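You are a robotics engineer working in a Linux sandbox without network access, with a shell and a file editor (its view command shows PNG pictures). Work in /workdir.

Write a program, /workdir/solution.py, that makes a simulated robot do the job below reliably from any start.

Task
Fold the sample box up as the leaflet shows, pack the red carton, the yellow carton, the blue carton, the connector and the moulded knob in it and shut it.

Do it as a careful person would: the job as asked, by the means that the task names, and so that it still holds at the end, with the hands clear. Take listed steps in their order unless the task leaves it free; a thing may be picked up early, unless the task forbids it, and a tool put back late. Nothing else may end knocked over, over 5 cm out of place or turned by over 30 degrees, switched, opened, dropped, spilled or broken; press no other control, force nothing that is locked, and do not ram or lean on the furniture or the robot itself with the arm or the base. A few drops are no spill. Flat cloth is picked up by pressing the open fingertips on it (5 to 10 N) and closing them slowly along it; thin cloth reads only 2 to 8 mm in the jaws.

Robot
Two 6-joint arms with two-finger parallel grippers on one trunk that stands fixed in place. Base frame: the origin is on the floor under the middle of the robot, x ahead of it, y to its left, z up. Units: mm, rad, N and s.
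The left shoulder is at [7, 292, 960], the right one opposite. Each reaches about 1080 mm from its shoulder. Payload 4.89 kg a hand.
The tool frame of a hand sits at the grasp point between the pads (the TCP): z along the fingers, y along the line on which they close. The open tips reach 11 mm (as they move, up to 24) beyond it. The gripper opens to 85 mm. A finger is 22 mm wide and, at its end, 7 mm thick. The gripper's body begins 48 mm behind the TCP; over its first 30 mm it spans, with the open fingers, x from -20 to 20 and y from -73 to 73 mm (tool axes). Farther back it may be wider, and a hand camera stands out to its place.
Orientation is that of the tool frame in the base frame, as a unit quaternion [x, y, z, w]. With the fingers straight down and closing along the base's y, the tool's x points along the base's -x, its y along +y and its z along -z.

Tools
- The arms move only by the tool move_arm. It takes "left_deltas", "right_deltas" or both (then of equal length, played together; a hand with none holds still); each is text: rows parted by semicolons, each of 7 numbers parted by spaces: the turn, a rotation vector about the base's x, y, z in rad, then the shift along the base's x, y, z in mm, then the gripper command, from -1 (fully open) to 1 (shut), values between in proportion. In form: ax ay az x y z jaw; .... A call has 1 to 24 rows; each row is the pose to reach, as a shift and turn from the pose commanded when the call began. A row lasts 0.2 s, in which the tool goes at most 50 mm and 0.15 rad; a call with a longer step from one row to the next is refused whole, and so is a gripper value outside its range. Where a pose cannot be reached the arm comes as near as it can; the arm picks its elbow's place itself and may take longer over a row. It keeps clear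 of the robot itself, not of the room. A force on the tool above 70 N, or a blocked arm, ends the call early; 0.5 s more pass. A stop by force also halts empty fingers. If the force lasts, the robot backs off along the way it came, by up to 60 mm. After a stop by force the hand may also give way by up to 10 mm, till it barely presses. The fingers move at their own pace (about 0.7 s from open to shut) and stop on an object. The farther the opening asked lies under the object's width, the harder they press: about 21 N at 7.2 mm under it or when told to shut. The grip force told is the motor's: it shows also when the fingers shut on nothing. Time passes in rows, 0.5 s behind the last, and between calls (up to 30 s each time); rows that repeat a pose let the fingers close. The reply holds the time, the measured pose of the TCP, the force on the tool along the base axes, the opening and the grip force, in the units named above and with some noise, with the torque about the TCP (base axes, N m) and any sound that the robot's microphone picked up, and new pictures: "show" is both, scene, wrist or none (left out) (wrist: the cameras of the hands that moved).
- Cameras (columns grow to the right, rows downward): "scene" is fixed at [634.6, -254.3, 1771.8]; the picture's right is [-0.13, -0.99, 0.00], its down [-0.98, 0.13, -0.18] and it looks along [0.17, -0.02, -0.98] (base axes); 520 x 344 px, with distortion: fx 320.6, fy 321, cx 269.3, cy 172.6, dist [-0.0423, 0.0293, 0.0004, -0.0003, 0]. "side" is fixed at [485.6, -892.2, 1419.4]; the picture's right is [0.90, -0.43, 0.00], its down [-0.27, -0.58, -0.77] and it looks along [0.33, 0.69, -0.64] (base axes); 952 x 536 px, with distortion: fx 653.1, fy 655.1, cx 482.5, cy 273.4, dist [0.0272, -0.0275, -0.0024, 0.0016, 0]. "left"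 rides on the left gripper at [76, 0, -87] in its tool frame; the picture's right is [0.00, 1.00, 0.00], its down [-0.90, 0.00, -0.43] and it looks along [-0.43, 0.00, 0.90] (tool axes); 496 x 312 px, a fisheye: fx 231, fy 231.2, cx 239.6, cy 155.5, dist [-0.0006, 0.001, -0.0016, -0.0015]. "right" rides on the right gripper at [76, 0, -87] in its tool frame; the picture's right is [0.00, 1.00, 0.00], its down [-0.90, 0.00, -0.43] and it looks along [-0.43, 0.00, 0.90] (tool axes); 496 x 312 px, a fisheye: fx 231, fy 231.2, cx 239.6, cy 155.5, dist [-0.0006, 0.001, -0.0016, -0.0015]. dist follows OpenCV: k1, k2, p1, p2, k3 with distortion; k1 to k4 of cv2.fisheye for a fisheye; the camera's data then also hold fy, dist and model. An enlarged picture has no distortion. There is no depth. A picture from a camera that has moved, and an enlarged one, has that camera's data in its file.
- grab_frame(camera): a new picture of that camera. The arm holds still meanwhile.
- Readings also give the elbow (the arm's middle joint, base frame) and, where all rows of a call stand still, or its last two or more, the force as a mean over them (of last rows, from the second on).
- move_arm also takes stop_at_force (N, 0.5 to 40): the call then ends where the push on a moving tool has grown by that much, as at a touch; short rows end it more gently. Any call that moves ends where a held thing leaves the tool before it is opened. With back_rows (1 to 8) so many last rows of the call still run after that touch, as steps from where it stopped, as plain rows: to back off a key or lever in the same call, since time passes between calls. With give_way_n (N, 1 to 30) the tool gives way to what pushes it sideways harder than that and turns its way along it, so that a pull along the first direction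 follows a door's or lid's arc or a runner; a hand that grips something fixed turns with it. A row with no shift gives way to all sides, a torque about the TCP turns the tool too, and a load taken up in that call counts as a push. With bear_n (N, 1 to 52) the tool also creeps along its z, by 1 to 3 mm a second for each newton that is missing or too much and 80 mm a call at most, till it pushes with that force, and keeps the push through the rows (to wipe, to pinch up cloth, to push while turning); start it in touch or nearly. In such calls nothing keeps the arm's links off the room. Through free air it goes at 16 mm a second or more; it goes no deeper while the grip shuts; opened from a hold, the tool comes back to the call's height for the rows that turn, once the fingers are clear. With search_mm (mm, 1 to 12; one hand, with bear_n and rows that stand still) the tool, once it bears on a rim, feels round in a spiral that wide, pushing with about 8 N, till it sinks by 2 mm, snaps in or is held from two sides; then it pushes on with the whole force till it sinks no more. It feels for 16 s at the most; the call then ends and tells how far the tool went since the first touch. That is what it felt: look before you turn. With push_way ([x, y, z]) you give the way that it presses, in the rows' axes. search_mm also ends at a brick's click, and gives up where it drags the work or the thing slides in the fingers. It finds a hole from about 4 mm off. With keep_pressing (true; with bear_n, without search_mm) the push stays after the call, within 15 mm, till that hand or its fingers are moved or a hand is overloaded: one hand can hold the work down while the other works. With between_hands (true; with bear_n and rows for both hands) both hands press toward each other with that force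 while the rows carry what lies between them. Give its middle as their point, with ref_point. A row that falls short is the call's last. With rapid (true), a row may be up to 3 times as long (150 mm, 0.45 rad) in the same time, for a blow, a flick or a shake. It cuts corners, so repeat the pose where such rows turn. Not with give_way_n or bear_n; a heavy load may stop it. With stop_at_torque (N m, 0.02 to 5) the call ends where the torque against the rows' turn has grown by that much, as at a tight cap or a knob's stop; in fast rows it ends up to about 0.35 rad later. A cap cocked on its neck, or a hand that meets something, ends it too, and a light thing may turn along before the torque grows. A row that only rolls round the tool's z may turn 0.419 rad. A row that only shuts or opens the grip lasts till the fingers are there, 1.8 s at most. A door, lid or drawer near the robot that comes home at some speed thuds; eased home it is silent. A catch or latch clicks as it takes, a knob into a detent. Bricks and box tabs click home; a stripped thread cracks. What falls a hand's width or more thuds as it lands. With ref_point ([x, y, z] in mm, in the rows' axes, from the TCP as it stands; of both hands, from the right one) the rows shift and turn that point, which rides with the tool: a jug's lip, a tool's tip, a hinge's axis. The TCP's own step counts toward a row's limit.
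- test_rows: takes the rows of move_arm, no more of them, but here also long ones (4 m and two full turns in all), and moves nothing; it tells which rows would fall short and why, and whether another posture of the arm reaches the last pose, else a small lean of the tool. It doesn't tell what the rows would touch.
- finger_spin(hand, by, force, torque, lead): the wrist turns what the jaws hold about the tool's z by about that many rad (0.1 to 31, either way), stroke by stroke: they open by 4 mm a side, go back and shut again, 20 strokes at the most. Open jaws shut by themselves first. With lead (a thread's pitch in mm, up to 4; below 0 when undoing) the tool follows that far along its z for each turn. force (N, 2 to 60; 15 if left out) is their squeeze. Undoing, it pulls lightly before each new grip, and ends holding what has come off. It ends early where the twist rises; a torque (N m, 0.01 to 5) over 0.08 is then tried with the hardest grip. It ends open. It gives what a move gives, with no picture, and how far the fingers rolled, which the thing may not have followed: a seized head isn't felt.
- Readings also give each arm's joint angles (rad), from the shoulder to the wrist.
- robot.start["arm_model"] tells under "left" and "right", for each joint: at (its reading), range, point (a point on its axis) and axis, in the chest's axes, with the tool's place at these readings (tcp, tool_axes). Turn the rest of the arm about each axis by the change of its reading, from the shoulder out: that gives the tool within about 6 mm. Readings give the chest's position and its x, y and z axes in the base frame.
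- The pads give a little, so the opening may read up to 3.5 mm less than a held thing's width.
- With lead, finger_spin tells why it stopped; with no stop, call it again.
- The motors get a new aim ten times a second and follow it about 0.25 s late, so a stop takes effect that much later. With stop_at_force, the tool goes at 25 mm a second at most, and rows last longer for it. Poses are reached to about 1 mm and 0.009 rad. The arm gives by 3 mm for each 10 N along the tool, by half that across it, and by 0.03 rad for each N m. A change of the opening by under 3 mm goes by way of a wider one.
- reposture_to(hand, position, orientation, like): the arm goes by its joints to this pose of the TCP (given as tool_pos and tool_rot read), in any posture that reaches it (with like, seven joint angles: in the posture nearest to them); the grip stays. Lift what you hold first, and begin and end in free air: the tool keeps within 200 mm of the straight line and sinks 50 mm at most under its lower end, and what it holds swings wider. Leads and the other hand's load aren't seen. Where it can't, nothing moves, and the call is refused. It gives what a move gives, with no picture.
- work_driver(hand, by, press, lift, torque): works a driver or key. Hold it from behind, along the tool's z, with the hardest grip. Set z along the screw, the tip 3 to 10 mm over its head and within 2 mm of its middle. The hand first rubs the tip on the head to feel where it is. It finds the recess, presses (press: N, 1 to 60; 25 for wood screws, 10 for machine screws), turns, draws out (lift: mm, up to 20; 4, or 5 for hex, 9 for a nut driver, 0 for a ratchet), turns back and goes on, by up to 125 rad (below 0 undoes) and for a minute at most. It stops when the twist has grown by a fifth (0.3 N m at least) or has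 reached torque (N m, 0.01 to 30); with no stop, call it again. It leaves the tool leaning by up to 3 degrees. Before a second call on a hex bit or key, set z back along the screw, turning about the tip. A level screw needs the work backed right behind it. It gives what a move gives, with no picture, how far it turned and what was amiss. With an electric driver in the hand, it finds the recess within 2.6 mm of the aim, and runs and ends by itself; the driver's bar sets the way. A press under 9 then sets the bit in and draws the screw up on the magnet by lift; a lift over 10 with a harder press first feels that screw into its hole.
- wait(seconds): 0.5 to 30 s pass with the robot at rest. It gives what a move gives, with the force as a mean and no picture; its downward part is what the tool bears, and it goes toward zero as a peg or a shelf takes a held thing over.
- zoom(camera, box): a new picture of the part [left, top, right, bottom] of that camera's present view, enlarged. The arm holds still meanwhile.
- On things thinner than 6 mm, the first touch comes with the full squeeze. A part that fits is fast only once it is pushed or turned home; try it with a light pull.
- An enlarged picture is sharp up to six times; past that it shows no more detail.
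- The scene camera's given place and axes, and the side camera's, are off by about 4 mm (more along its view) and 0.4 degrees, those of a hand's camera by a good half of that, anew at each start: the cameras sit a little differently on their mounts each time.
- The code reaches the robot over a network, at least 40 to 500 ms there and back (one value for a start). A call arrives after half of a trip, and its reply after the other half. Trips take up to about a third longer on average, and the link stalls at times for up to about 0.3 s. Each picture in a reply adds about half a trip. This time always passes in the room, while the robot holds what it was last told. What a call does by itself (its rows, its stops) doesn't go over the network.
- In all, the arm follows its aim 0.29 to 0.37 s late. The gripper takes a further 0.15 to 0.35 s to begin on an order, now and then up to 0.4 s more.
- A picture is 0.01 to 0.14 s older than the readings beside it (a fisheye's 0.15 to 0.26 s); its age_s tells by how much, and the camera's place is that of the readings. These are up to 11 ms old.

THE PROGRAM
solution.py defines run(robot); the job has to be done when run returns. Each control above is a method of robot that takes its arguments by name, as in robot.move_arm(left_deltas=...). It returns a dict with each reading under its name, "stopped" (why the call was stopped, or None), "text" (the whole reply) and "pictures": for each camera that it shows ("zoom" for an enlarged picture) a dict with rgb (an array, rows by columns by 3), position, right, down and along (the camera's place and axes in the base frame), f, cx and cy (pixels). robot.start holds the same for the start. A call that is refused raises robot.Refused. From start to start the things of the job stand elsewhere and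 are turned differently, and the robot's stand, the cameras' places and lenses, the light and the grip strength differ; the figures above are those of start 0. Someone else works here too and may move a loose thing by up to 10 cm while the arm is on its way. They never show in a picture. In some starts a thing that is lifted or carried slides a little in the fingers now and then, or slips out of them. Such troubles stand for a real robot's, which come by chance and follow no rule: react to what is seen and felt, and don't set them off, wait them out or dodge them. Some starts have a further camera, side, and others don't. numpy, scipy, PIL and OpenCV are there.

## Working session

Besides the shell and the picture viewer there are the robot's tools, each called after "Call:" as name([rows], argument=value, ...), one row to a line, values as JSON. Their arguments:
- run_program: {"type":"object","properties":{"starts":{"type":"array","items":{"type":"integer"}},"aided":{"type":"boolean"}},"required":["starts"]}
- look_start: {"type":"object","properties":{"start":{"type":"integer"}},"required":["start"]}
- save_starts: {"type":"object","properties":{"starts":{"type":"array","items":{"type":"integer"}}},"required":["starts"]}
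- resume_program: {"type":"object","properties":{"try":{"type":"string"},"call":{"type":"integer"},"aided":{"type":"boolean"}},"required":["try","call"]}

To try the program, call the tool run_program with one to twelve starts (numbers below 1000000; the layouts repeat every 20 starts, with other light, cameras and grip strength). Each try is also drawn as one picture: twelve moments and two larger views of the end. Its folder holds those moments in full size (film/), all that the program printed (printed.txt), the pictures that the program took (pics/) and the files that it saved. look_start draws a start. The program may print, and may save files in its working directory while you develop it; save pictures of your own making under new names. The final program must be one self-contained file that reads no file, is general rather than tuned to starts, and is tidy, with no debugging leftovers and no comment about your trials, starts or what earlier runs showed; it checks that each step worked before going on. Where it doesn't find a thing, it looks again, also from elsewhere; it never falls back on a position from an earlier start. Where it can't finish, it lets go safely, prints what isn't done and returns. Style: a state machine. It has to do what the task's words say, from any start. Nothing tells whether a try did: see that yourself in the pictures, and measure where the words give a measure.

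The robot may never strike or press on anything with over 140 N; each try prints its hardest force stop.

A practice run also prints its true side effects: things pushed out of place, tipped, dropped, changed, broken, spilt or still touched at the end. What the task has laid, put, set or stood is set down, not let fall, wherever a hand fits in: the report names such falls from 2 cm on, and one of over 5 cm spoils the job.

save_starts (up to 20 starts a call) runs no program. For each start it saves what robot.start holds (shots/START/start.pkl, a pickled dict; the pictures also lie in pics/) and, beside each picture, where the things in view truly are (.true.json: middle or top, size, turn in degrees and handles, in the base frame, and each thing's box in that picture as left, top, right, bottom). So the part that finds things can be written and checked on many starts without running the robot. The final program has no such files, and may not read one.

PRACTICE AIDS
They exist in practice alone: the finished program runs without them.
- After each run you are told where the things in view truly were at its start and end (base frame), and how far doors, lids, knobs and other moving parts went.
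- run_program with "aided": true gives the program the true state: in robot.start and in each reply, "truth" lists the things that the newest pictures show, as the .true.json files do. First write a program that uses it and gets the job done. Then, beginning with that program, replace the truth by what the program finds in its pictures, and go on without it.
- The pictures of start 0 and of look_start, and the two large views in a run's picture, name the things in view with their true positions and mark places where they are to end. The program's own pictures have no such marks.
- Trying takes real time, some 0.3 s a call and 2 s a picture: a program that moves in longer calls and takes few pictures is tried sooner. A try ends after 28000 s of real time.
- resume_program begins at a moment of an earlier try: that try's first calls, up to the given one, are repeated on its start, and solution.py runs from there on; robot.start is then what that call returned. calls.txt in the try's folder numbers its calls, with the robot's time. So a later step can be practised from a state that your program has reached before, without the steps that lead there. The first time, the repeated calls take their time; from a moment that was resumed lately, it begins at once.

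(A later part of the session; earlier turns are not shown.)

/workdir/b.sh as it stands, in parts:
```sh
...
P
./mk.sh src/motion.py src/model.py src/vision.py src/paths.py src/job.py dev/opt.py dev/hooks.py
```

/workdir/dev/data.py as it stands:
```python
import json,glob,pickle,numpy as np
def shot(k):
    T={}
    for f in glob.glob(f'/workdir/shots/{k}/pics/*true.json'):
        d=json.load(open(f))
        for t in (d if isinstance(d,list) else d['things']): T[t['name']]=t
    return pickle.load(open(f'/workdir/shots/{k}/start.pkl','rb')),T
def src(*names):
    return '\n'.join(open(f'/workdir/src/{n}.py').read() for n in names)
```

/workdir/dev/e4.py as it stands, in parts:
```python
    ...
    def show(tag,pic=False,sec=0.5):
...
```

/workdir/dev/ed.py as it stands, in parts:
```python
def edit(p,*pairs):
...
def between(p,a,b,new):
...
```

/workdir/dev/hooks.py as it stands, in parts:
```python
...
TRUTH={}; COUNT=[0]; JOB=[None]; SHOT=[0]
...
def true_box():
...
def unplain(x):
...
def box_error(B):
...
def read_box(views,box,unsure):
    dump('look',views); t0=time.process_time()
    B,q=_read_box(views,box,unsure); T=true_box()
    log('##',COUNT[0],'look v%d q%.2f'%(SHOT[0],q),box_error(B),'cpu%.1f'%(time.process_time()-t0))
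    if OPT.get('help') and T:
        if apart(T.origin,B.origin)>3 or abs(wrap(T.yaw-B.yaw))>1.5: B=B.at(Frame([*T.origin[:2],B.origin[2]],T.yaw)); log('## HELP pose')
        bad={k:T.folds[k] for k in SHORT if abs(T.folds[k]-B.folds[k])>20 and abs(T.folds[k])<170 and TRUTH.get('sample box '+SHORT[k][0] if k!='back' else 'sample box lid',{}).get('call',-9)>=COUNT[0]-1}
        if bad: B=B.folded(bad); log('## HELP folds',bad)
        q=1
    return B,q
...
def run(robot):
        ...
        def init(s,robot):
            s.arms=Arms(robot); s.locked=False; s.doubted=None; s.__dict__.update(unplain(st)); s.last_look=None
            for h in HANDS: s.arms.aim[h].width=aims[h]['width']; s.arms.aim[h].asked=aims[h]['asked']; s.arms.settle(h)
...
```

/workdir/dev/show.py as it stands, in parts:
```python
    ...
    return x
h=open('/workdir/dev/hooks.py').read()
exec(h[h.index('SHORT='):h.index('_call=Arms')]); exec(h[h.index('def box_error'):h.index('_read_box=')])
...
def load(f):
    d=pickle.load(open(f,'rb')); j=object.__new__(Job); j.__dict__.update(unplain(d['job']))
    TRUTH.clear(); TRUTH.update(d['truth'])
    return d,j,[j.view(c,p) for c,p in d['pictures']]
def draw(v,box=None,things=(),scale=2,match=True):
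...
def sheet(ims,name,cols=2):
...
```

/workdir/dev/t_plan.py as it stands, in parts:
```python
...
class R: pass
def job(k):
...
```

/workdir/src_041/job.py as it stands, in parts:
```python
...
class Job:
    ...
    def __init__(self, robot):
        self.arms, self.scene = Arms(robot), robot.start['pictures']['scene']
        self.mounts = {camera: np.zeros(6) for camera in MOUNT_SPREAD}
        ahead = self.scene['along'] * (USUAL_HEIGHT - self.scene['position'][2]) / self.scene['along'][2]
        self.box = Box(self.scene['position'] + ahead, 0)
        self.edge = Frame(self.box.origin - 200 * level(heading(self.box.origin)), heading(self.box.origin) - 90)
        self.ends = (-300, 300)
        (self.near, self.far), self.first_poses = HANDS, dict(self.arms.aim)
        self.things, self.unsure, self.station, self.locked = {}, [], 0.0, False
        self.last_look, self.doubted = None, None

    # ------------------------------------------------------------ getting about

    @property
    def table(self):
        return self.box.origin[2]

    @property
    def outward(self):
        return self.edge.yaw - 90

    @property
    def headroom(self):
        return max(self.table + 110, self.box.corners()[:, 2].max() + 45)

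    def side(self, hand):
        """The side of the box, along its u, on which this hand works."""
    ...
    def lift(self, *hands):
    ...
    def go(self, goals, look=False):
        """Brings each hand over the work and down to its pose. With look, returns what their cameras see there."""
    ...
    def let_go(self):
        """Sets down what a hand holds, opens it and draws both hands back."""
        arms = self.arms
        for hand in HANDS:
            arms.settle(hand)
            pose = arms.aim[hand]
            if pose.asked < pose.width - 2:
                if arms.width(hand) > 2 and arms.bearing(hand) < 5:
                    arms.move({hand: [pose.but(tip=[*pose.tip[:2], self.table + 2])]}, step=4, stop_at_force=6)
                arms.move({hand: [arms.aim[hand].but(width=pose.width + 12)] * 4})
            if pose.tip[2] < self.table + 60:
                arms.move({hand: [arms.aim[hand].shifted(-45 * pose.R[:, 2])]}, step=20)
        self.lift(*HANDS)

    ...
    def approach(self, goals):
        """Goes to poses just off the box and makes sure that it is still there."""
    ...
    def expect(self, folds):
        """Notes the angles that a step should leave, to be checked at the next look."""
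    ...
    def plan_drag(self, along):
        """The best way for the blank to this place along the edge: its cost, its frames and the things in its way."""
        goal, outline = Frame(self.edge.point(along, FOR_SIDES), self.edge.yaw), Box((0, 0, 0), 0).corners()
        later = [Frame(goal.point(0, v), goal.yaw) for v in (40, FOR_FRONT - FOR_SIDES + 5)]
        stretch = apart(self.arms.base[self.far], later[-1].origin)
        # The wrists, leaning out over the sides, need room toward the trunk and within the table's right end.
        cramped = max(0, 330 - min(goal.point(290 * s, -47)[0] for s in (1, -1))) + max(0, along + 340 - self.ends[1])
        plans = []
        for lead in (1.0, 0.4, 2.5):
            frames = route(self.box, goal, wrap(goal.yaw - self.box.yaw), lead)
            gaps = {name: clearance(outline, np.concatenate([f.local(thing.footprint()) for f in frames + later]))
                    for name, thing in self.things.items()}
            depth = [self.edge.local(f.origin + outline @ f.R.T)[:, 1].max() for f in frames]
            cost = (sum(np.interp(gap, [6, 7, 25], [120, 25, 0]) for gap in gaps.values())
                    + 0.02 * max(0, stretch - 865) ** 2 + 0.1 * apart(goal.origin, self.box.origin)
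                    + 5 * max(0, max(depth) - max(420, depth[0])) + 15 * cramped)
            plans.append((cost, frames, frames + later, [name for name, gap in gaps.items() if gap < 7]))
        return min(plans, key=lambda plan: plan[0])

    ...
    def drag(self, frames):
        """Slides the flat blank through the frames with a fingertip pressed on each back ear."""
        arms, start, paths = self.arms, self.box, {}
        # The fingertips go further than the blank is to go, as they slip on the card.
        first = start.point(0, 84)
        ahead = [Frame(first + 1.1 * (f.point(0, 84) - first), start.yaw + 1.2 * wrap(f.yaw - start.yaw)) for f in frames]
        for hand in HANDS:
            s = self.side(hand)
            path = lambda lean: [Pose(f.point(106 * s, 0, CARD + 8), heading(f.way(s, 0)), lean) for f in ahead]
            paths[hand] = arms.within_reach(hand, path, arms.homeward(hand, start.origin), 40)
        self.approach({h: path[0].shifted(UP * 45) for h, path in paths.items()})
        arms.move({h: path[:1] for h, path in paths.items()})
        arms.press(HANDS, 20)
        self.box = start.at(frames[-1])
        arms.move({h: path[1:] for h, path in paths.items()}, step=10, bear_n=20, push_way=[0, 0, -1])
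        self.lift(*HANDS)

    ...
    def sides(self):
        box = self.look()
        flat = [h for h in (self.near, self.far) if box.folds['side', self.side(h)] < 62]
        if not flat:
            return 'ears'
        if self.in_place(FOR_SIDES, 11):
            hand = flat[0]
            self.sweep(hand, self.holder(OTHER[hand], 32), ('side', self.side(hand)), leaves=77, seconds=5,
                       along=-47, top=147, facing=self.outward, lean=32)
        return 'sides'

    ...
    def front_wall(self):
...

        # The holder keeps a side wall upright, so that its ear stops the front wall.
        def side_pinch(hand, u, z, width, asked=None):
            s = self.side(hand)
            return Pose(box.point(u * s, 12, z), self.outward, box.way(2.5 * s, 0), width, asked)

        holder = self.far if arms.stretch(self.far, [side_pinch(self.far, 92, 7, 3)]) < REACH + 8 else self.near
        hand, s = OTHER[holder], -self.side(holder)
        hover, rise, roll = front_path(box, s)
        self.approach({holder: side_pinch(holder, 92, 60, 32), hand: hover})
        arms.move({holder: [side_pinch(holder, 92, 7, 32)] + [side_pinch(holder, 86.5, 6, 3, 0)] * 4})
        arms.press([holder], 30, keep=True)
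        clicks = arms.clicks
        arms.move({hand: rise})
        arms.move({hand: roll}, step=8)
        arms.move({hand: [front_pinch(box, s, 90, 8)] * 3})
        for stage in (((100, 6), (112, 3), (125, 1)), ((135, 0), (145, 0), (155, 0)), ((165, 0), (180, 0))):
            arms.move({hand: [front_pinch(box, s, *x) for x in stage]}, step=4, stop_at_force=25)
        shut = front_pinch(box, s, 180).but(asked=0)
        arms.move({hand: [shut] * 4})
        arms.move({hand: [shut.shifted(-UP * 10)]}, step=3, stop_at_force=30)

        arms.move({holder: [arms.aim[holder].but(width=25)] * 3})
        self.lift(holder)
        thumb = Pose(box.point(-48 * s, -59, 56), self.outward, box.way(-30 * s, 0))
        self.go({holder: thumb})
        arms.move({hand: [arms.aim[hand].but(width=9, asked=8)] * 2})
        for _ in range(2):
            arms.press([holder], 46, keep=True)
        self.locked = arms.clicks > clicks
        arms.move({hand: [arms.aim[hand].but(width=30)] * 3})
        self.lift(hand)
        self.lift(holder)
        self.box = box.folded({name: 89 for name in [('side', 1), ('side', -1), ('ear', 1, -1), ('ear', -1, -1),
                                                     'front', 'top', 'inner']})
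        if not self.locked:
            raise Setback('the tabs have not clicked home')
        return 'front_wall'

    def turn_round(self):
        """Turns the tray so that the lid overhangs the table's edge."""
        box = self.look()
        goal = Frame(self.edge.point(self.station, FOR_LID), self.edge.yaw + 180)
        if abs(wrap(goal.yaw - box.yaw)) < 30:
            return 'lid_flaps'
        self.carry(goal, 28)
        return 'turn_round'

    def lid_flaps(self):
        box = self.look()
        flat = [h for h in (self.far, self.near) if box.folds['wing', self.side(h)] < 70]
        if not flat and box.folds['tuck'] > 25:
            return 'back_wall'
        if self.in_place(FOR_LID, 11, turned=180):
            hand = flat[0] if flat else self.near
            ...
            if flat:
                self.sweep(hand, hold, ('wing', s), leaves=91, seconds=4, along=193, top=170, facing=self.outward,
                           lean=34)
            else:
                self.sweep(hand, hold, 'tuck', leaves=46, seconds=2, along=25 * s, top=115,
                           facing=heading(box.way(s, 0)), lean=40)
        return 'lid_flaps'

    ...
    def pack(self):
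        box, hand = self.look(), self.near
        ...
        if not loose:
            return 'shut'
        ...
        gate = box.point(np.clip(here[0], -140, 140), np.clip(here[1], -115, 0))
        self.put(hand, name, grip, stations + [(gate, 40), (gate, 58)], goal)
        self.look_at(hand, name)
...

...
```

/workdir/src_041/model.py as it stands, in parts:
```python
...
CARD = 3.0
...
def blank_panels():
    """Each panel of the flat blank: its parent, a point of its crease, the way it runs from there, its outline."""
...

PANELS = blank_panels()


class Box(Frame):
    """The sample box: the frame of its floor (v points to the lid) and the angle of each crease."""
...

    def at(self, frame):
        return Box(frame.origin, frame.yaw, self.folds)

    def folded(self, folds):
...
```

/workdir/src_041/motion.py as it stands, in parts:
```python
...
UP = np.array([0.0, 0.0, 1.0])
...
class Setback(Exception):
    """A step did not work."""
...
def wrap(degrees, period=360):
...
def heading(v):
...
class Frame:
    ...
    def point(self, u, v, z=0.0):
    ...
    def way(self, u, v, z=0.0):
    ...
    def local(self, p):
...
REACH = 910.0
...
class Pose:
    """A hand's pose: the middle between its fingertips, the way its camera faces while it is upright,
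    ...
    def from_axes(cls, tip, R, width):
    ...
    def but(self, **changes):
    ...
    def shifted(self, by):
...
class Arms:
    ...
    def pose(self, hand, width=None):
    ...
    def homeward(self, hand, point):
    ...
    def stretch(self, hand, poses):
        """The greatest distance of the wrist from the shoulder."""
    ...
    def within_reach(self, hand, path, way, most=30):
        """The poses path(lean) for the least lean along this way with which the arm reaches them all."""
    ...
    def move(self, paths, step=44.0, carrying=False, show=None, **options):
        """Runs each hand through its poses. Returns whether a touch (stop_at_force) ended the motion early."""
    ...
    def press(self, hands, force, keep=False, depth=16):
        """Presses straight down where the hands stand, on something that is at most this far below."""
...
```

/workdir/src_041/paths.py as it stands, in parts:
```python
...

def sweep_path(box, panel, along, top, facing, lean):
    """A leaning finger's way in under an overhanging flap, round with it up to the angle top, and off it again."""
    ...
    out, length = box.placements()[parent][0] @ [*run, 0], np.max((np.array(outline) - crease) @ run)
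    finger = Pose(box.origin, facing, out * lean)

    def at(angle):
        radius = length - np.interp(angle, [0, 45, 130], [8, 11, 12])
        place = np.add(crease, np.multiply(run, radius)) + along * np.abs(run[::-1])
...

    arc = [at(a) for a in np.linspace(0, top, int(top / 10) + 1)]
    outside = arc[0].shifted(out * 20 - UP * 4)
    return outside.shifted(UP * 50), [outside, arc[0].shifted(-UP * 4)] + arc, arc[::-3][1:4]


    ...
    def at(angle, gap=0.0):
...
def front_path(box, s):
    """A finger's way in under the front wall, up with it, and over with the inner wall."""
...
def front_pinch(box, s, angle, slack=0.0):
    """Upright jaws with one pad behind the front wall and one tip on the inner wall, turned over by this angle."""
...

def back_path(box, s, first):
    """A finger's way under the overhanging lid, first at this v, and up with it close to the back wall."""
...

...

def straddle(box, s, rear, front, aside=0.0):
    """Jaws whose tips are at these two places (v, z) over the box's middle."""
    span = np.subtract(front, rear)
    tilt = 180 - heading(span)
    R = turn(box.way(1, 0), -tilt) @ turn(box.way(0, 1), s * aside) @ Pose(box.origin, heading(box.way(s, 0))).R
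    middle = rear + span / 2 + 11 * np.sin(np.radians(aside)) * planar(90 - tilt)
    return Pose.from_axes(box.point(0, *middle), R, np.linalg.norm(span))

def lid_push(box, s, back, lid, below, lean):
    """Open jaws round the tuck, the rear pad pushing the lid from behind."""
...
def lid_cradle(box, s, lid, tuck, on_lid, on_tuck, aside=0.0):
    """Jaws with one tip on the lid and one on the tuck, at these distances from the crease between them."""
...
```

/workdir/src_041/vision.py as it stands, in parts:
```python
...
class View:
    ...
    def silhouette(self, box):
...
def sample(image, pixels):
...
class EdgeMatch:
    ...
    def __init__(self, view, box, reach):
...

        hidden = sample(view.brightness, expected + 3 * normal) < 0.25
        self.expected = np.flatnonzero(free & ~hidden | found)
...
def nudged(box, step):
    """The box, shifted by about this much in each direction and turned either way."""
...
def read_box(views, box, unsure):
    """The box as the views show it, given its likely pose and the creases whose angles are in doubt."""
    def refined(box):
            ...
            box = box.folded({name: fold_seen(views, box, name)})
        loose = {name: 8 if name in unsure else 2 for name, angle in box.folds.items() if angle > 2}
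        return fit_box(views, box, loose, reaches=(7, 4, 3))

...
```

```bash
cd /workdir && cat dev/ed.py && cat > /tmp/e1.py <<'E'
exec(open('/workdir/dev/ed.py').read())
edit('src/paths.py',
 ("def sweep_path(box, panel, along, top, facing, lean):","def sweep_path(box, panel, along, top, facing):"),
 ("finger = Pose(box.origin, facing, out * lean)\n\n    def at(angle):\n        radius = length - np.interp(angle, [0, 45, 130], [8, 11, 12])",
  "finger = Pose(box.origin, facing, out * 40)\n\n    def at(angle):\n        radius = length - np.interp(angle, [0, 45, 130], [4, 11, 12])"),
 ("outside = arc[0].shifted(out * 20 - UP * 4)","outside = arc[0].shifted(out * 18 - UP * 4)"),
 ("def back_path(box, s, first):",'''def regrip_path(box, s):
    """Open jaws' way round a front wall that has been rolled over before, and up with it."""
    return [straddle(box, s, rear, front, along=30 * s)
            for rear, front in (((-116, 24), (-64, 72)), ((-67, 26), (-15, 72)), ((-67, 30), (-16, 52)))]


def back_path(box, s, first):'''),
 ('''def straddle(box, s, rear, front, aside=0.0):
    """Jaws whose tips are at these two places (v, z) over the box's middle."""
    span = np.subtract(front, rear)
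    tilt = 180 - heading(span)''','''def straddle(box, s, rear, front, aside=0.0, along=0.0):
    """Jaws whose tips are at these two places (v, z) over the box."""
    span = np.subtract(front, rear)
    tilt = wrap(180 - heading(span), 180)'''),
 ("Pose.from_axes(box.point(0, *middle), R","Pose.from_axes(box.point(along, *middle), R"))
edit('src/job.py',
 ("along=-47, top=147, facing=self.outward, lean=32)","along=-47, top=147, facing=self.outward)"),
 ("""along=193, top=170, facing=self.outward,
                           lean=34)""","along=193, top=170, facing=self.outward)"),
 ("facing=heading(box.way(s, 0)), lean=40)","facing=heading(box.way(s, 0)))"),
 ("max(0, 330 - min(goal.point(290 * s, -47)[0] for s in (1, -1))) + max(0, along + 340 - self.ends[1])",
  "max(0, 310 - min(goal.point(313 * s, -47)[0] for s in (1, -1))) + max(0, along + 353 - self.ends[1])"),
 ("""            path = lambda lean: [Pose(f.point(106 * s, 0, CARD + 8), heading(f.way(s, 0)), lean) for f in ahead]
            paths[hand] = arms.within_reach(hand, path, arms.homeward(hand, start.origin), 40)
""","""            for v in (0, -40, -70):
                path = lambda lean: [Pose(f.point(106 * s, v, CARD + 8), heading(f.way(s, 0)), lean) for f in ahead]
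                paths[hand] = arms.within_reach(hand, path, arms.homeward(hand, start.origin), 36)
                if arms.stretch(hand, paths[hand]) <= REACH:
                    break
"""),
 ("with a fingertip pressed on each back ear.","with a fingertip pressed on each back ear, or as near it as it gets."),
 ("(gate, 40), (gate, 58)]","(gate, 40), (gate, 49)]"),
 ("arms.move({hand: [arms.aim[hand].but(width=pose.width + 12)] * 4})","arms.move({hand: [arms.aim[hand].but(width=pose.width + (12 if pose.width > 12 else 44))] * 4})"))
between('src/job.py','        hover, rise, roll = front_path(box, s)\n','    def turn_round(self):','''        hover, rise, roll = front_path(box, s)
        regrip = regrip_path(box, s) if box.folds['inner'] > 20 else None
        self.approach({holder: side_pinch(holder, 92, 60, 32), hand: regrip[0].shifted(UP * 40) if regrip else hover})
        arms.move({holder: [side_pinch(holder, 92, 7, 32)] + [side_pinch(holder, 86.5, 6, 3, 0)] * 4})
        arms.press([holder], 30, keep=True)
        clicks = arms.clicks
        if regrip:
            arms.move({hand: regrip}, step=12)
        else:
            self.expect({'front': 40})
            arms.move({hand: rise})
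            arms.move({hand: roll}, step=8)
        self.expect({'front': 60, 'top': 35, 'inner': 75})
        arms.move({hand: [front_pinch(box, s, 90, 8)] * 3})
        for stage in (((100, 6), (112, 3), (125, 1)), ((135, 0), (145, 0), (155, 0)), ((165, 0), (180, 0))):
            arms.move({hand: [front_pinch(box, s, *x) for x in stage]}, step=4, stop_at_force=25)
        shut = front_pinch(box, s, 180).but(asked=0)
        arms.move({hand: [shut] * 4})
        arms.move({hand: [shut.shifted(-UP * 10)]}, step=3, stop_at_force=30)

        # The holder changes over and presses on the wall's top like a thumb.
        eased = arms.aim[holder].shifted(UP * 11)
        arms.move({holder: [eased] * 3 + [eased.but(width=25)] * 3})
        self.lift(holder)
        self.go({holder: Pose(box.point(-48 * s, -59, 56), self.outward, box.way(-30 * s, 0))})
        for force in (46, 52):
            arms.move({hand: [arms.aim[hand].but(width=9, asked=8)] * 2})
            for _ in range(2):
                arms.press([holder], force, keep=True)
            self.locked = arms.clicks > clicks
            if self.locked:
                break
            arms.move({hand: [arms.aim[hand].but(width=9, asked=0)] * 4})
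        arms.move({hand: [arms.aim[hand].but(width=40)] * 3})
        self.lift(hand)
        self.lift(holder)
        if not self.locked:
            raise Setback('the tabs have not clicked home')
        self.box, self.unsure = box.folded({name: 89 for name in [('side', 1), ('side', -1), ('ear', 1, -1),
                                                                  ('ear', -1, -1), 'front', 'top', 'inner']}), []
        return 'front_wall'

''')
E
python3 /tmp/e1.py && cat > /tmp/t1.py <<'E'
import sys; sys.path.insert(0,'/workdir/dev')
from t_plan import *
B=Box([680,-200,740],-90)
for s in (1,-1):
  for p in regrip_path(B,s)+[front_pinch(B,s,90,8)]:
    print(s,B.local(p.tip),p.lean@B.R,'%.0f %.0f'%(p.facing,p.width),[B.local(p.tip+k*p.R[:,1]*p.width/2) for k in(1,-1)])
p=lid_cradle(B,1,68,70,42,21); print(B.local(p.tip),p.lean@B.R,p.facing)
p=lid_push(B,1,40,4,14,15); print(B.local(p.tip),p.lean@B.R,p.facing)
for panel,al,top in((('side',1),-47,147),(('wing',1),193,170),('tuck',25,115)):
    h,arc,off=sweep_path(B,panel,al,top,180 if panel!='tuck' else -90)
    print(panel,[np.round(B.local(p.tip)).tolist() for p in arc[:4]],B.local(arc[0].tcp-242*arc[0].R[:,2]))
E
python3 /tmp/t1.py; python3 dev/t_plan.py
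```

```text
def edit(p,*pairs):
    p='/workdir/'+p; s=open(p).read()
    for a,b in pairs:
        assert s.count(a)==1,(p,s.count(a),a[:70]); s=s.replace(a,b)
    open(p,'w').write(s)
def between(p,a,b,new):
    p='/workdir/'+p; s=open(p).read(); assert s.count(a)==1,(s.count(a),a); i=s.index(a); j=s.index(b,i+len(a)) if b else len(s)
    open(p,'w').write(s[:i]+new+s[j:])
1 [ 30. -90.  48.] [  0.  -42.7   0. ] -90 71 [array([  30., -116.,   24.]), array([ 30., -64.,  72.])]
1 [ 30. -41.  49.] [  0.  -41.5   0. ] -90 69 [array([ 30., -67.,  26.]), array([ 30., -15.,  72.])]
1 [ 30.  -41.5  41. ] [  0.  -23.3   0. ] -90 56 [array([ 30., -67.,  30.]), array([ 30., -16.,  52.])]
1 [ 30.  -51.4  44. ] [0. 0. 0.] -90 44 [array([ 30. , -73.5,  44. ]), array([ 30. , -29.3,  44. ])]
-1 [-30. -90.  48.] [  0.  -42.7   0. ] 90 71 [array([-30., -64.,  72.]), array([ -30., -116.,   24.])]
-1 [-30. -41.  49.] [  0.  -41.5   0. ] 90 69 [array([-30., -15.,  72.]), array([-30., -67.,  26.])]
-1 [-30.  -41.5  41. ] [  0.  -23.3   0. ] 90 56 [array([-30., -16.,  52.]), array([-30., -67.,  30.])]
-1 [-30.  -51.4  44. ] [0. 0. 0.] 90 44 [array([-30. , -29.3,  44. ]), array([-30. , -73.5,  44. ])]
[ -0.  -33.2  72.2] [ 0.  -0.3  0. ] -90.0
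[  0.  148.5 102.2] [ 8.1 14.9  0. ] -91.05490461117428
('side', 1) [[142.0, -47.0, -33.0], [124.0, -47.0, -33.0], [124.0, -47.0, -29.0], [126.0, -47.0, -17.0]] [312.8 -47.  171.3]
('wing', 1) [[129.0, 193.0, -33.0], [111.0, 193.0, -33.0], [111.0, 193.0, -29.0], [114.0, 193.0, -18.0]] [300.2 193.  171.3]
tuck [[25.0, 270.0, -33.0], [25.0, 252.0, -33.0], [25.0, 252.0, -29.0], [25.0, 254.0, -18.0]] [ 25.  441.  171.3]
0 cost 20 [ 600. -197.] along -54 [] ['0/880 roll -8..-51', '0/823 roll 124..79']
1 cost 25 [ 603. -180.] along -24 [] ['0/878 roll -42..-52', '0/829 roll 93..78']
2 cost 199 [563.2 283.9] along -4 [] ['0/546 roll -32..-45', '40/920 roll 107..88']
3 cost 12 [ 601. -172.] along -34 [] ['10/907 roll -70..-52', '0/720 roll 67..77']
4 cost 30 [ 595. -216.] along -84 [] ['26/908 roll -71..-49', '0/770 roll 70..81']
5 cost 15 [ 599. -168.] along -24 [] ['0/854 roll -33..-52', '0/834 roll 102..77']
6 cost 18 [ 595. -175.] along -24 [] ['18/912 roll -79..-52', '0/753 roll 60..77']
7 cost 38 [ 608. -190.] along -4 [] ['4/910 roll -22..-51', '0/831 roll 114..79']
8 cost 23 [ 601. -170.] along -24 [] ['4/912 roll -61..-52', '0/777 roll 77..77']
9 cost 27 [ 648. -137.] along -114 [] ['24/909 roll -51..-56', '0/848 roll 91..75']
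10 cost 147 [ 647. -147.] along -94 ['connector'] ['18/912 roll -36..-56', '0/877 roll 104..76']
11 cost 28 [ 599. -175.] along -24 [] ['12/909 roll -71..-52', '0/753 roll 67..77']
12 cost 24 [ 604. -183.] along -54 [] ['26/905 roll -66..-52', '0/797 roll 76..78']
13 cost 28 [ 603. -192.] along -4 [] ['8/913 roll -46..-51', '0/786 roll 93..79']
14 cost 23 [ 599. -174.] along -24 [] ['0/899 roll -0..-52', '4/906 roll 132..77']
15 cost 184 [ 600. -182.] along -14 ['moulded knob'] ['36/904 roll -84..-52', '0/769 roll 58..78']
16 cost 37 [ 610. -200.] along -4 [] ['14/913 roll -64..-51', '0/798 roll 76..80']
17 cost 44 [ 601. -187.] along -24 [] ['14/910 roll -65..-51', '0/801 roll 74..79']
18 cost 15 [ 608. -169.] along -24 [] ['0/905 roll -48..-53', '0/825 roll 89..77']
19 cost 43 [ 604. -220.] along -24 [] ['24/905 roll -82..-50', '0/736 roll 58..81']
```

```bash
cd /workdir && cat >> /tmp/t1.py <<'E'
for panel,al,top in((('side',1),-47,147),(('wing',1),193,170),('tuck',25,115)):
    h,arc,off=sweep_path(B,panel,al,top,180 if panel!='tuck' else -90)
    print(panel,[np.round(B.local(p.tip)[[0 if panel!='tuck' else 1,2]]).astype(int).tolist() for p in arc])
E
python3 /tmp/t1.py | tail -3; for r in 0 101 104 106 107 110 14 15; do echo == $r; awk '/---- call.* (back_wall|pack|shut)/{c=1} c' runs/041_start$r/log.txt | grep '^##.*look' | cut -c1-250 | sed 's/Ls.*bw\([0-9]*\)\(.*\)| true.*bw/bw\1\2 | T bw/' | sed -n '2p;3p;$p' ; done
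```

```text
('side', 1) [[142, -33], [124, -33], [124, -29], [126, -17], [126, -7], [124, 2], [121, 10], [116, 17], [111, 23], [105, 27], [97, 30], [91, 32], [84, 32], [78, 30], [72, 27], [67, 23], [63, 19]]
('wing', 1) [[129, -33], [111, -33], [111, -29], [114, -18], [114, -10], [113, -3], [111, 3], [108, 9], [104, 14], [100, 18], [93, 22], [89, 23], [84, 24], [79, 24], [74, 22], [70, 20], [66, 16], [65, 15], [63, 12], [62, 10]]
tuck [[270, -33], [252, -33], [252, -29], [254, -18], [255, -10], [254, -2], [251, 4], [248, 10], [244, 15], [240, 19], [233, 22], [228, 23], [223, 24], [218, 23]]
== 0
## 137 look v44 q0.69 err [0.2 1. ] 0.1 z739.8 | seen bw44 tk42 Lw91 Rw98  | T bw43 tk43 Lw92 Rw85 cpu0.4
## 150 look v50 q0.61 err [0.3 0.7] 0.1 z739.8 | seen bw44 tk40 Lw91 Rw98  | T bw43 tk43 Lw92 Rw85 cpu0.3
## 224 look v78 q0.41 err [0.6 0.6] 0.2 z739.8 | seen bw87 lid91 tk86 Lw91 Rw99  | T bw87 lid95 tk85 Lw91 Rw87 cpu1.0
== 101
## 131 look v42 q0.60 err [0.7 0.8] -0.5 z739.6 | seen bw37 lid13 tk43 Lw92 Rw89  | T bw36 lid14 tk45 Lw92 Rw91 cpu0.4
## 143 look v48 q0.61 err [-0.4  1.1] -0.7 z739.6 | seen bw37 lid13 tk43 Lw92 Rw89  | T bw37 lid14 tk45 Lw92 Rw91 cpu0.3
## 216 look v76 q0.39 err [0.4 1.3] -0.2 z739.6 | seen bw88 lid91 tk86 Lw92 Rw89  | T bw87 lid94 tk85 Lw91 Rw90 cpu0.9
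== 104
## 130 look v42 q0.81 err [1.  0.6] -0.2 z739.7 | seen bw41 tk42 Lw92 Rw89  | T bw41 tk46 Lw92 Rw88 cpu0.4
## 142 look v48 q0.74 err [1.  0.3] -0.4 z739.7 | seen bw41 tk42 Lw92 Rw89  | T bw41 tk46 Lw92 Rw88 cpu0.3
## 216 look v76 q0.62 err [ 1.1 -0.1] -0.4 z739.7 | seen bw85 lid94 tk86 Lw93 Rw90  | T bw87 lid94 tk86 Lw92 Rw88 cpu0.4
== 106
## 176 look v48 q0.70 err [-0.6  0.6] -0.1 z739.6 | seen bw40 lid6 tk39 Lw92 Rw89  | T bw41 lid6 tk43 Lw89 Rw91 cpu0.4
## 188 look v54 q0.64 err [-0.5  1.7] -0.0 z739.6 | seen bw40 lid6 tk39 Lw92 Rw89  | T bw40 lid6 tk43 Lw89 Rw91 cpu0.3
## 261 look v82 q0.31 err [-0.6  1.1] 0.3 z739.6 | seen bw87 lid90 tk86 Lw92 Rw89  | T bw87 lid93 tk86 Lw89 Rw90 cpu1.1
== 107
## 136 look v44 q0.61 err [-0.5  0. ] 0.0 z739.7 | seen bw42 tk42 Lw90 Rw96  | T bw41 lid3 tk45 Lw90 Rw88 cpu0.4
## 145 look v48 q0.64 err [-0.5  0.6] -0.0 z739.7 | seen bw42 tk43 Lw90 Rw96  | T bw41 lid3 tk45 Lw90 Rw88 cpu0.3
## 231 look v82 q0.43 err [-0.7  1.6] -0.1 z739.7 | seen bw90 lid92 tk86 Lw91 Rw97  | T bw86 lid93 tk86 Lw90 Rw88 cpu1.1
== 110
## 148 look v47 q0.72 err [0.5 0.3] -0.3 z739.7 | seen bw41 tk44 Lw92 Rw88  | T bw41 tk48 Lw89 Rw90 cpu0.4
## 161 look v53 q0.69 err [0.5 0.2] -0.3 z739.7 | seen bw41 tk44 Lw92 Rw88  | T bw41 tk48 Lw89 Rw90 cpu0.3
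## 229 look v79 q0.57 err [-0.3  3.4] 0.0 z739.7 | seen bw89 lid94 tk86 Lw93 Rw88  | T bw87 lid93 tk86 Lw89 Rw89 cpu0.4
== 14
## 139 look v44 q0.67 err [0.3 2. ] 0.1 z739.7 | seen bw42 tk51 Lw90 Rw90  | T bw39 lid5 tk54 Lw88 Rw87 cpu0.4
## 151 look v50 q0.68 err [0.5 2.3] 0.1 z739.7 | seen bw42 tk52 Lw91 Rw90  | T bw39 lid5 tk54 Lw88 Rw87 cpu0.3
## 224 look v78 q0.48 err [0.5 1.8] 0.2 z739.7 | seen bw89 lid92 tk86 Lw91 Rw91  | T bw87 lid94 tk86 Lw88 Rw87 cpu0.5
== 15
## 170 look v53 q0.72 err [ 0.7 -0.1] 0.6 z739.9 | seen bw40 tk43 Lw93 Rw91  | T bw41 tk47 Lw87 Rw92 cpu0.4
## 182 look v59 q0.70 err [ 0.4 -0.4] 0.5 z739.9 | seen bw40 tk42 Lw93 Rw91  | T bw41 tk47 Lw87 Rw92 cpu0.3
## 256 look v87 q0.60 err [ 0.  -0.3] 0.1 z739.9 | seen bw85 lid94 tk86 Lw93 Rw91  | T bw87 lid93 tk86 Lw87 Rw91 cpu0.5
```

```bash
cd /workdir && cat > /tmp/t2.py <<'E'
import sys; sys.path.insert(0,'/workdir/dev')
from show import *
ims=[]
for r,a in (('106',82),('110',79),('101',76)):
    d,j,vs=load(glob.glob('/workdir/runs/041_start%s/v%03d_*.pkl'%(r,a))[0])
    B,q=read_box(vs,j.box,j.unsure); print(a,q,box_error(B))
    ims+=[draw(v,B,(),3)[150:750,300:1200] for v in vs]
sheet(ims,'show.png')
E
python3 /tmp/t2.py
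```

```text
82 0.3142857142857143 err [-0.6  1.1] 0.3 z739.6 | seen Ls88 Rs87 LF89 RF89 LB81 RB82 fw87 wt91 iw89 bw87 lid90 tk86 Lw92 Rw89 | true Ls89 Rs89 LF90 RF90 LB89 RB89 fw89 wt82 iw97 bw87 lid93 tk86 Lw89 Rw90
79 0.5714285714285714 err [-0.3  3.4] 0.0 z739.7 | seen Ls88 Rs87 LF89 RF89 LB83 RB84 fw84 wt91 iw89 bw89 lid94 tk86 Lw93 Rw88 | true Ls89 Rs89 LF90 RF90 LB89 RB89 fw89 wt81 iw98 bw87 lid93 tk86 Lw89 Rw89
76 0.38977635782747605 err [0.4 1.3] -0.2 z739.6 | seen Ls87 Rs90 LF89 RF89 LB82 RB82 fw87 wt91 iw89 bw88 lid91 tk86 Lw92 Rw89 | true Ls89 Rs89 LF90 RF90 LB89 RB89 fw89 wt77 iw102 bw87 lid94 tk85 Lw91 Rw90
```

View /workdir/pics/show.png

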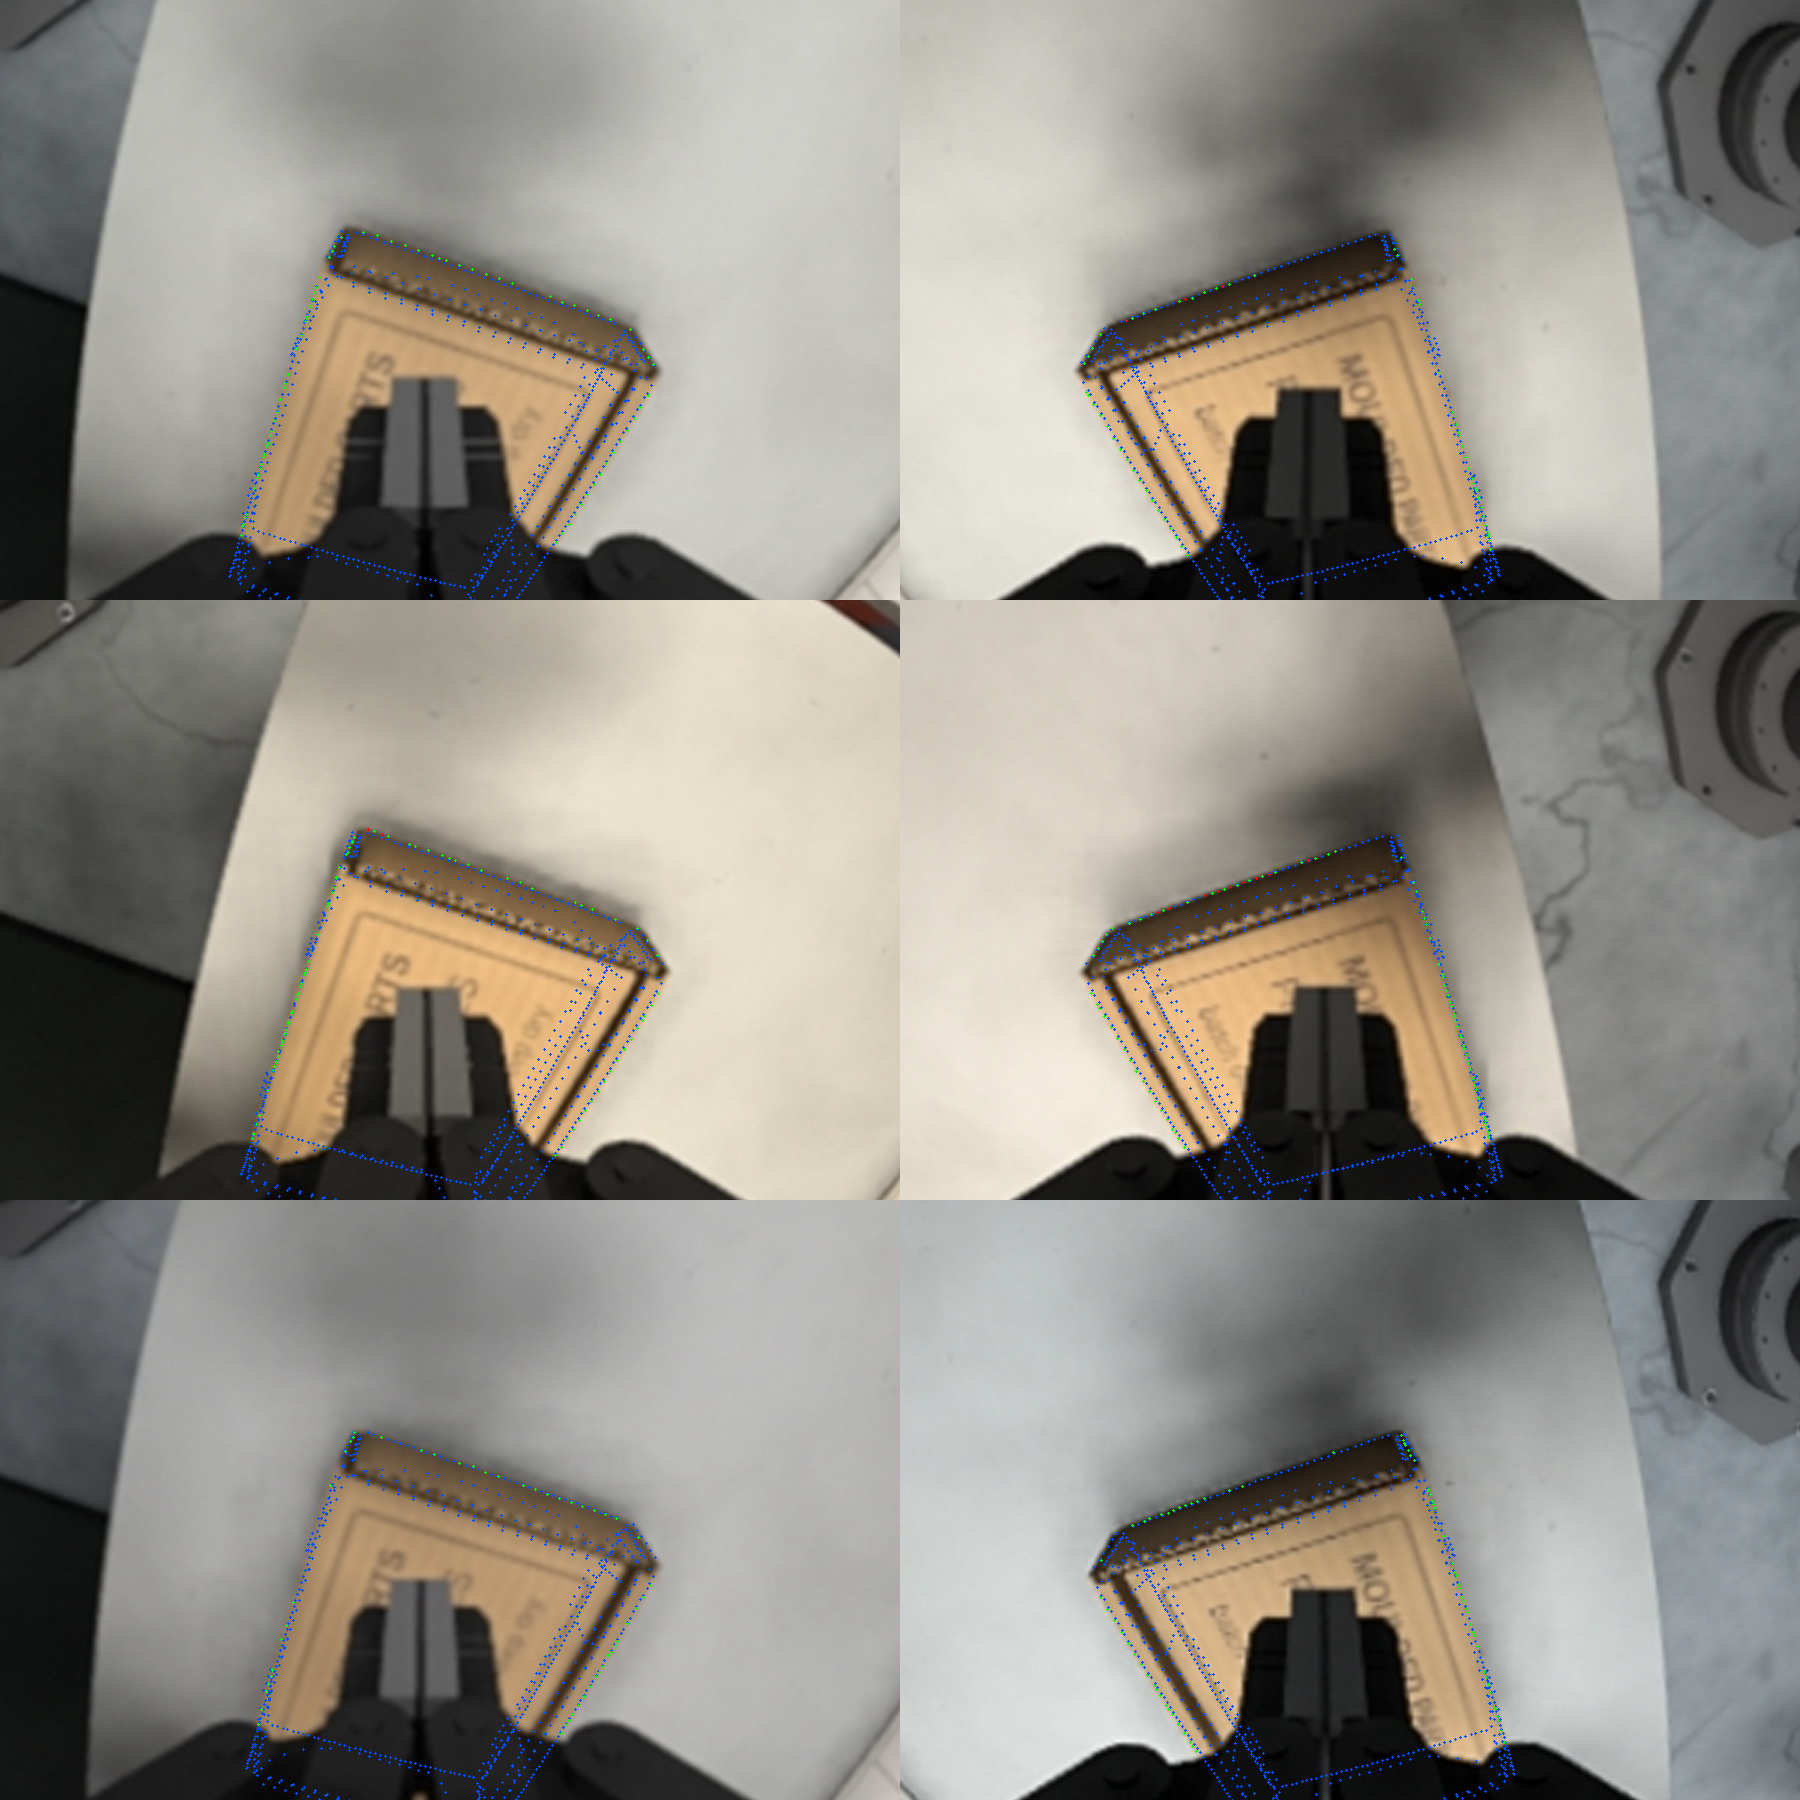

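```bash
cd /workdir && cat > /tmp/t3.py <<'E'
import sys; sys.path.insert(0,'/workdir/dev')
from show import *
def agreement(views, box):
    right = wrong = 0
    for view in views:
        mask = view.silhouette(box)
        band = cv2.dilate(mask, np.ones((25, 25), np.uint8)) - mask
        right += (mask * (view.evidence > 0)).sum()
        wrong += (mask * (view.evidence < 0)).sum() + (band * (view.evidence > 0)).sum()
    return right / (right + wrong + 1)
for r in sorted(glob.glob('/workdir/runs/041_*')):
    out=[]
    for f in sorted(glob.glob(r+'/v*_look.pkl')):
        d,j,vs=load(f); B,q=read_box(vs,j.box,j.unsure); T=true_box()
        e=np.abs(T.local(B.origin)[:2]).max()
        out.append('%s:%.0f/%.0f/%.0f%s'%(f[-11:-9],q*100,agreement(vs,B)*100,100*max(agreement(vs,b) for b in nudged(B,8)),'!%.1f'%e if e>2 else ''))
    print(r[-8:],' '.join(out))
E
time python3 /tmp/t3.py
```

```text
1_start0 18:74/96/93 20:61/96/94 22:58/96/93 24:59/95/93 26:61/96/93 28:64/95/93 30:65/95/92 32:53/94/91 34:57/96/92 36:55/95/91 38:49/95/92 40:53/94/91 42:51/94/91 44:69/94/92 50:61/93/91 56:57/93/91 62:61/90/89 68:60/88/86 74:62/88/86 76:65/87/85 78:41/86/84
start101 18:76/97/94 20:68/96/93 22:61/96/93 24:61/96/93 26:63/96/93 28:62/96/93 30:55/96/93 32:63/96/92 34:62/96/92 36:57/95/92 38:60/95/92 40:67/95/92 42:60/94/93 48:61/93/92 54:58/93/91 60:70/91/89 66:65/88/87 72:65/88/86 74:58/88/86 76:39/90/88
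start102 
start103 18:76/97/94 20:72/97/94 22:72/97/94 24:57/96/94 26:68/96/94 28:67/96/94 30:64/95/93 32:66/96/93 34:57/96/92 36:66/96/92 38:61/96/92 40:65/96/92 42:66/96/92
start104 18:68/97/94 20:65/97/94 22:53/96/94 24:62/96/93 26:56/96/93 28:65/95/92 30:62/95/92 32:63/96/92 34:73/96/92 36:67/96/92 38:62/96/92 40:69/96/92 42:81/95/93 48:74/94/92 54:68/93/91 60:61/91/89 66:73/89/87 72:76/87/86 74:66/87/84 76:62/87/84
start105 18:77/97/94 20:66/97/94 22:60/97/93 24:71/96/93 26:64/97/93 28:58/95/92 30:13/73/73!195.3 32:23/87/87 34:68/96/93 36:38/91/92!9.7
start106 18:73/97/94 20:63/96/94 22:61/96/93 24:55/96/93 26:60/96/93 28:62/96/93 30:43/77/77 32:49/94/92 34:64/96/93 36:72/96/92 38:65/96/92 40:64/95/92 42:69/95/92 44:60/95/92 46:77/96/92 48:70/95/93 54:64/94/91 60:66/92/91 66:68/91/89 72:65/88/86!2.0 78:72/88/86!2.4 80:64/88/86!2.5 82:31/90/87
start107 18:72/96/94 20:54/96/93 22:65/96/94 24:63/96/93 26:59/96/93 28:46/96/93 30:57/96/93 32:55/96/92 34:54/96/92 36:61/96/92 38:45/95/92 40:48/95/92 42:51/95/92 44:61/94/92 48:64/94/92 54:66/93/91 60:60/93/90 66:60/90/88 72:63/88/86 78:60/87/85 80:61/88/86 82:43/90/87
start110 21:70/97/93 23:78/97/93 25:67/97/93 27:67/96/93 29:60/96/93 31:69/96/93 33:60/95/92 35:75/95/91 37:65/96/92 39:66/95/92 41:68/95/92 43:78/95/92 45:70/95/92 47:72/95/93 53:69/94/91 59:68/93/90 65:73/91/89 71:75/88/86 77:72/88/85 79:57/87/85!3.4
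_start14 18:58/96/94 20:63/96/94 22:52/96/94 24:61/96/94 26:51/96/94 28:54/95/93 30:54/96/93 32:58/95/92 34:64/96/92 36:61/96/92 38:58/96/92 40:53/95/92 42:59/95/92 44:67/94/92 50:68/93/91!2.3 56:63/93/91!2.9 62:65/91/88!3.0 68:61/88/87!2.9 74:71/88/85!2.9 76:68/88/86!3.1 78:48/90/87
_start15 21:73/97/94 23:71/97/94 25:71/97/94 27:75/97/94 29:66/97/94 31:67/96/94 33:65/96/94 35:67/96/93 37:55/96/93 39:67/96/93 41:66/96/92 43:71/96/92 45:73/96/92 47:74/96/92 49:74/95/92 51:81/95/92 53:72/95/93 59:70/94/92 65:77/93/91 71:76/91/89 77:83/89/87 83:77/88/86 85:74/88/86 87:60/90/87
_start19 18:68/97/94 20:62/96/94 22:63/96/93 24:59/96/93 26:68/96/94 28:64/96/93 30:51/84/83 32:50/96/93 34:37/91/91 36:53/95/92 38:34/94/93!4.0
real	1m16.453s
user	1m16.120s
sys	0m0.163s
```

```bash
cd /workdir && cat > /tmp/e2.py <<'E'
exec(open('/workdir/dev/ed.py').read())
edit('src/vision.py',
 ("hidden = sample(view.brightness, expected + 3 * normal) < 0.25",
  "hidden = ((sample(view.brightness, expected + 3 * normal) < 0.25)\n                  | (sample(view.brightness, expected - 3 * normal) < 0.4))"),
 ("loose = {name: 8 if name in unsure else 2 for name, angle in box.folds.items() if angle > 2}",
  "loose = {name: 8 if name in unsure else 2 for name, angle in box.folds.items()\n                 if angle > 2 and not (box.locked and name in LOCKED)}"))
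edit('src/model.py',
 ("PANELS = blank_panels()\n","""PANELS = blank_panels()
# The creases that stay as they are once the front wall's tabs are home.
LOCKED = {name: 89.0 for name in [('side', 1), ('side', -1), ('ear', 1, -1), ('ear', -1, -1), 'front', 'top', 'inner']}
"""),
 ("    def at(self, frame):\n        return Box(","""    @property
    def locked(self):
        return all(self.folds[name] == angle for name, angle in LOCKED.items())

    def at(self, frame):
        return Box("""))
edit('src/job.py',
 ("self.things, self.unsure, self.station, self.locked = {}, [], 0.0, False","self.things, self.unsure, self.station = {}, [], 0.0"),
 ("        if self.locked:\n            grip =","        if box.locked:\n            grip ="),
 ("        if self.locked:\n            return 'turn_round'","        if box.locked:\n            return 'turn_round'"),
 ("            self.locked = arms.clicks > clicks\n            if self.locked:\n                break","            if arms.clicks > clicks:\n                self.box, self.unsure = box.folded(LOCKED), []\n                break"),
 ("        if not self.locked:\n            raise Setback('the tabs have not clicked home')\n        self.box, self.unsure = box.folded({name: 89 for name in [('side', 1), ('side', -1), ('ear', 1, -1),\n                                                                  ('ear', -1, -1), 'front', 'top', 'inner']}), []\n",
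  "        if not self.box.locked:\n            raise Setback('the tabs have not clicked home')\n"))
edit('dev/hooks.py',("s.locked=False; s.doubted=None; s.__dict__.update(unplain(st));","s.doubted=None; s.__dict__.update(unplain(st)); s.box=s.box.folded(LOCKED if st.get('locked') else {});"),
 ("if abs(T.folds[k]-B.folds[k])>20 and","if abs(T.folds[k]-B.folds[k])>20 and not(B.locked and k in LOCKED) and"))
edit('dev/show.py',("    TRUTH.clear();","    if d['job'].get('locked'): j.box=j.box.folded(LOCKED)\n    TRUTH.clear();"))
E
python3 /tmp/e2.py; cat > dev/t_look.py <<'E'
import sys; sys.path.insert(0,'/workdir/dev')
from show import *
for r in sorted(glob.glob('/workdir/runs/%s*'%sys.argv[1])):
    out=[]
    for f in sorted(glob.glob(r+'/v*_look.pkl')):
        d,j,vs=load(f); B,q=read_box(vs,j.box,j.unsure); T=true_box()
        e=T.local(B.origin)[:2]
        out.append('%s:%.0f%s'%(f[-11:-9],q*100,'!%.1f,%.1f'%tuple(e) if np.abs(e).max()>1.7 else ''))
    print(r[-8:],' '.join(out))
E
python3 dev/t_look.py 041
```

```text
1_start0 18:74 20:69 22:69 24:66 26:64 28:67 30:68 32:61 34:65 36:60 38:62 40:61 42:52 44:73 50:69 56:70 62:71 68:71 74:72 76:74 78:51
start101 18:76 20:75 22:65 24:63 26:66 28:63 30:60 32:76 34:71 36:70 38:71 40:71 42:67 48:69 54:74 60:72 66:67 72:70 74:69 76:57
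start102 
start103 18:77 20:74 22:77 24:62 26:71 28:69 30:68 32:68 34:74 36:78 38:66 40:73 42:77
start104 18:68 20:70 22:57 24:65 26:60 28:67 30:71 32:86 34:64 36:84 38:68 40:80 42:78 48:77 54:77 60:72 66:76 72:76 74:75 76:62
start105 18:77 20:75 22:64 24:73 26:67 28:61 30:15!-62.5,195.3 32:27 34:70 36:43!-0.2,-9.7
start106 18:73 20:67 22:64 24:58 26:63 28:64 30:51 32:60 34:66 36:72 38:73 40:72 42:81 44:75 46:82 48:73 54:75 60:72 66:72 72:68 78:71 80:74 82:52
start107 18:73 20:60 22:71 24:68 26:63 28:49 30:61 32:56 34:65 36:68 38:56 40:59 42:62 44:69 48:71 54:74 60:74 66:69 72:69 78:66 80:69 82:54
start110 21:71 23:79 25:74 27:72 29:64 31:73 33:63 35:64 37:74 39:79 41:76 43:78 45:76 47:75 53:77 59:68 65:76 71:76 77:76 79:64
_start14 18:58 20:64 22:58 24:67 26:55 28:56 30:56 32:55 34:58 36:63 38:62 40:68 42:65 44:65 50:69 56:65 62:68 68:69 74:69 76:66 78:60
_start15 21:73 23:72 25:72 27:75 29:66 31:72 33:68 35:69 37:58 39:71 41:75 43:67 45:71 47:69 49:77 51:75 53:79 59:77 65:77 71:78 77:77 83:78!0.6,-1.7 85:74 87:63
_start19 18:68 20:68 22:67 24:62 26:71 28:68 30:53 32:53 34:35 36:59 38:41!1.1,-4.0
```

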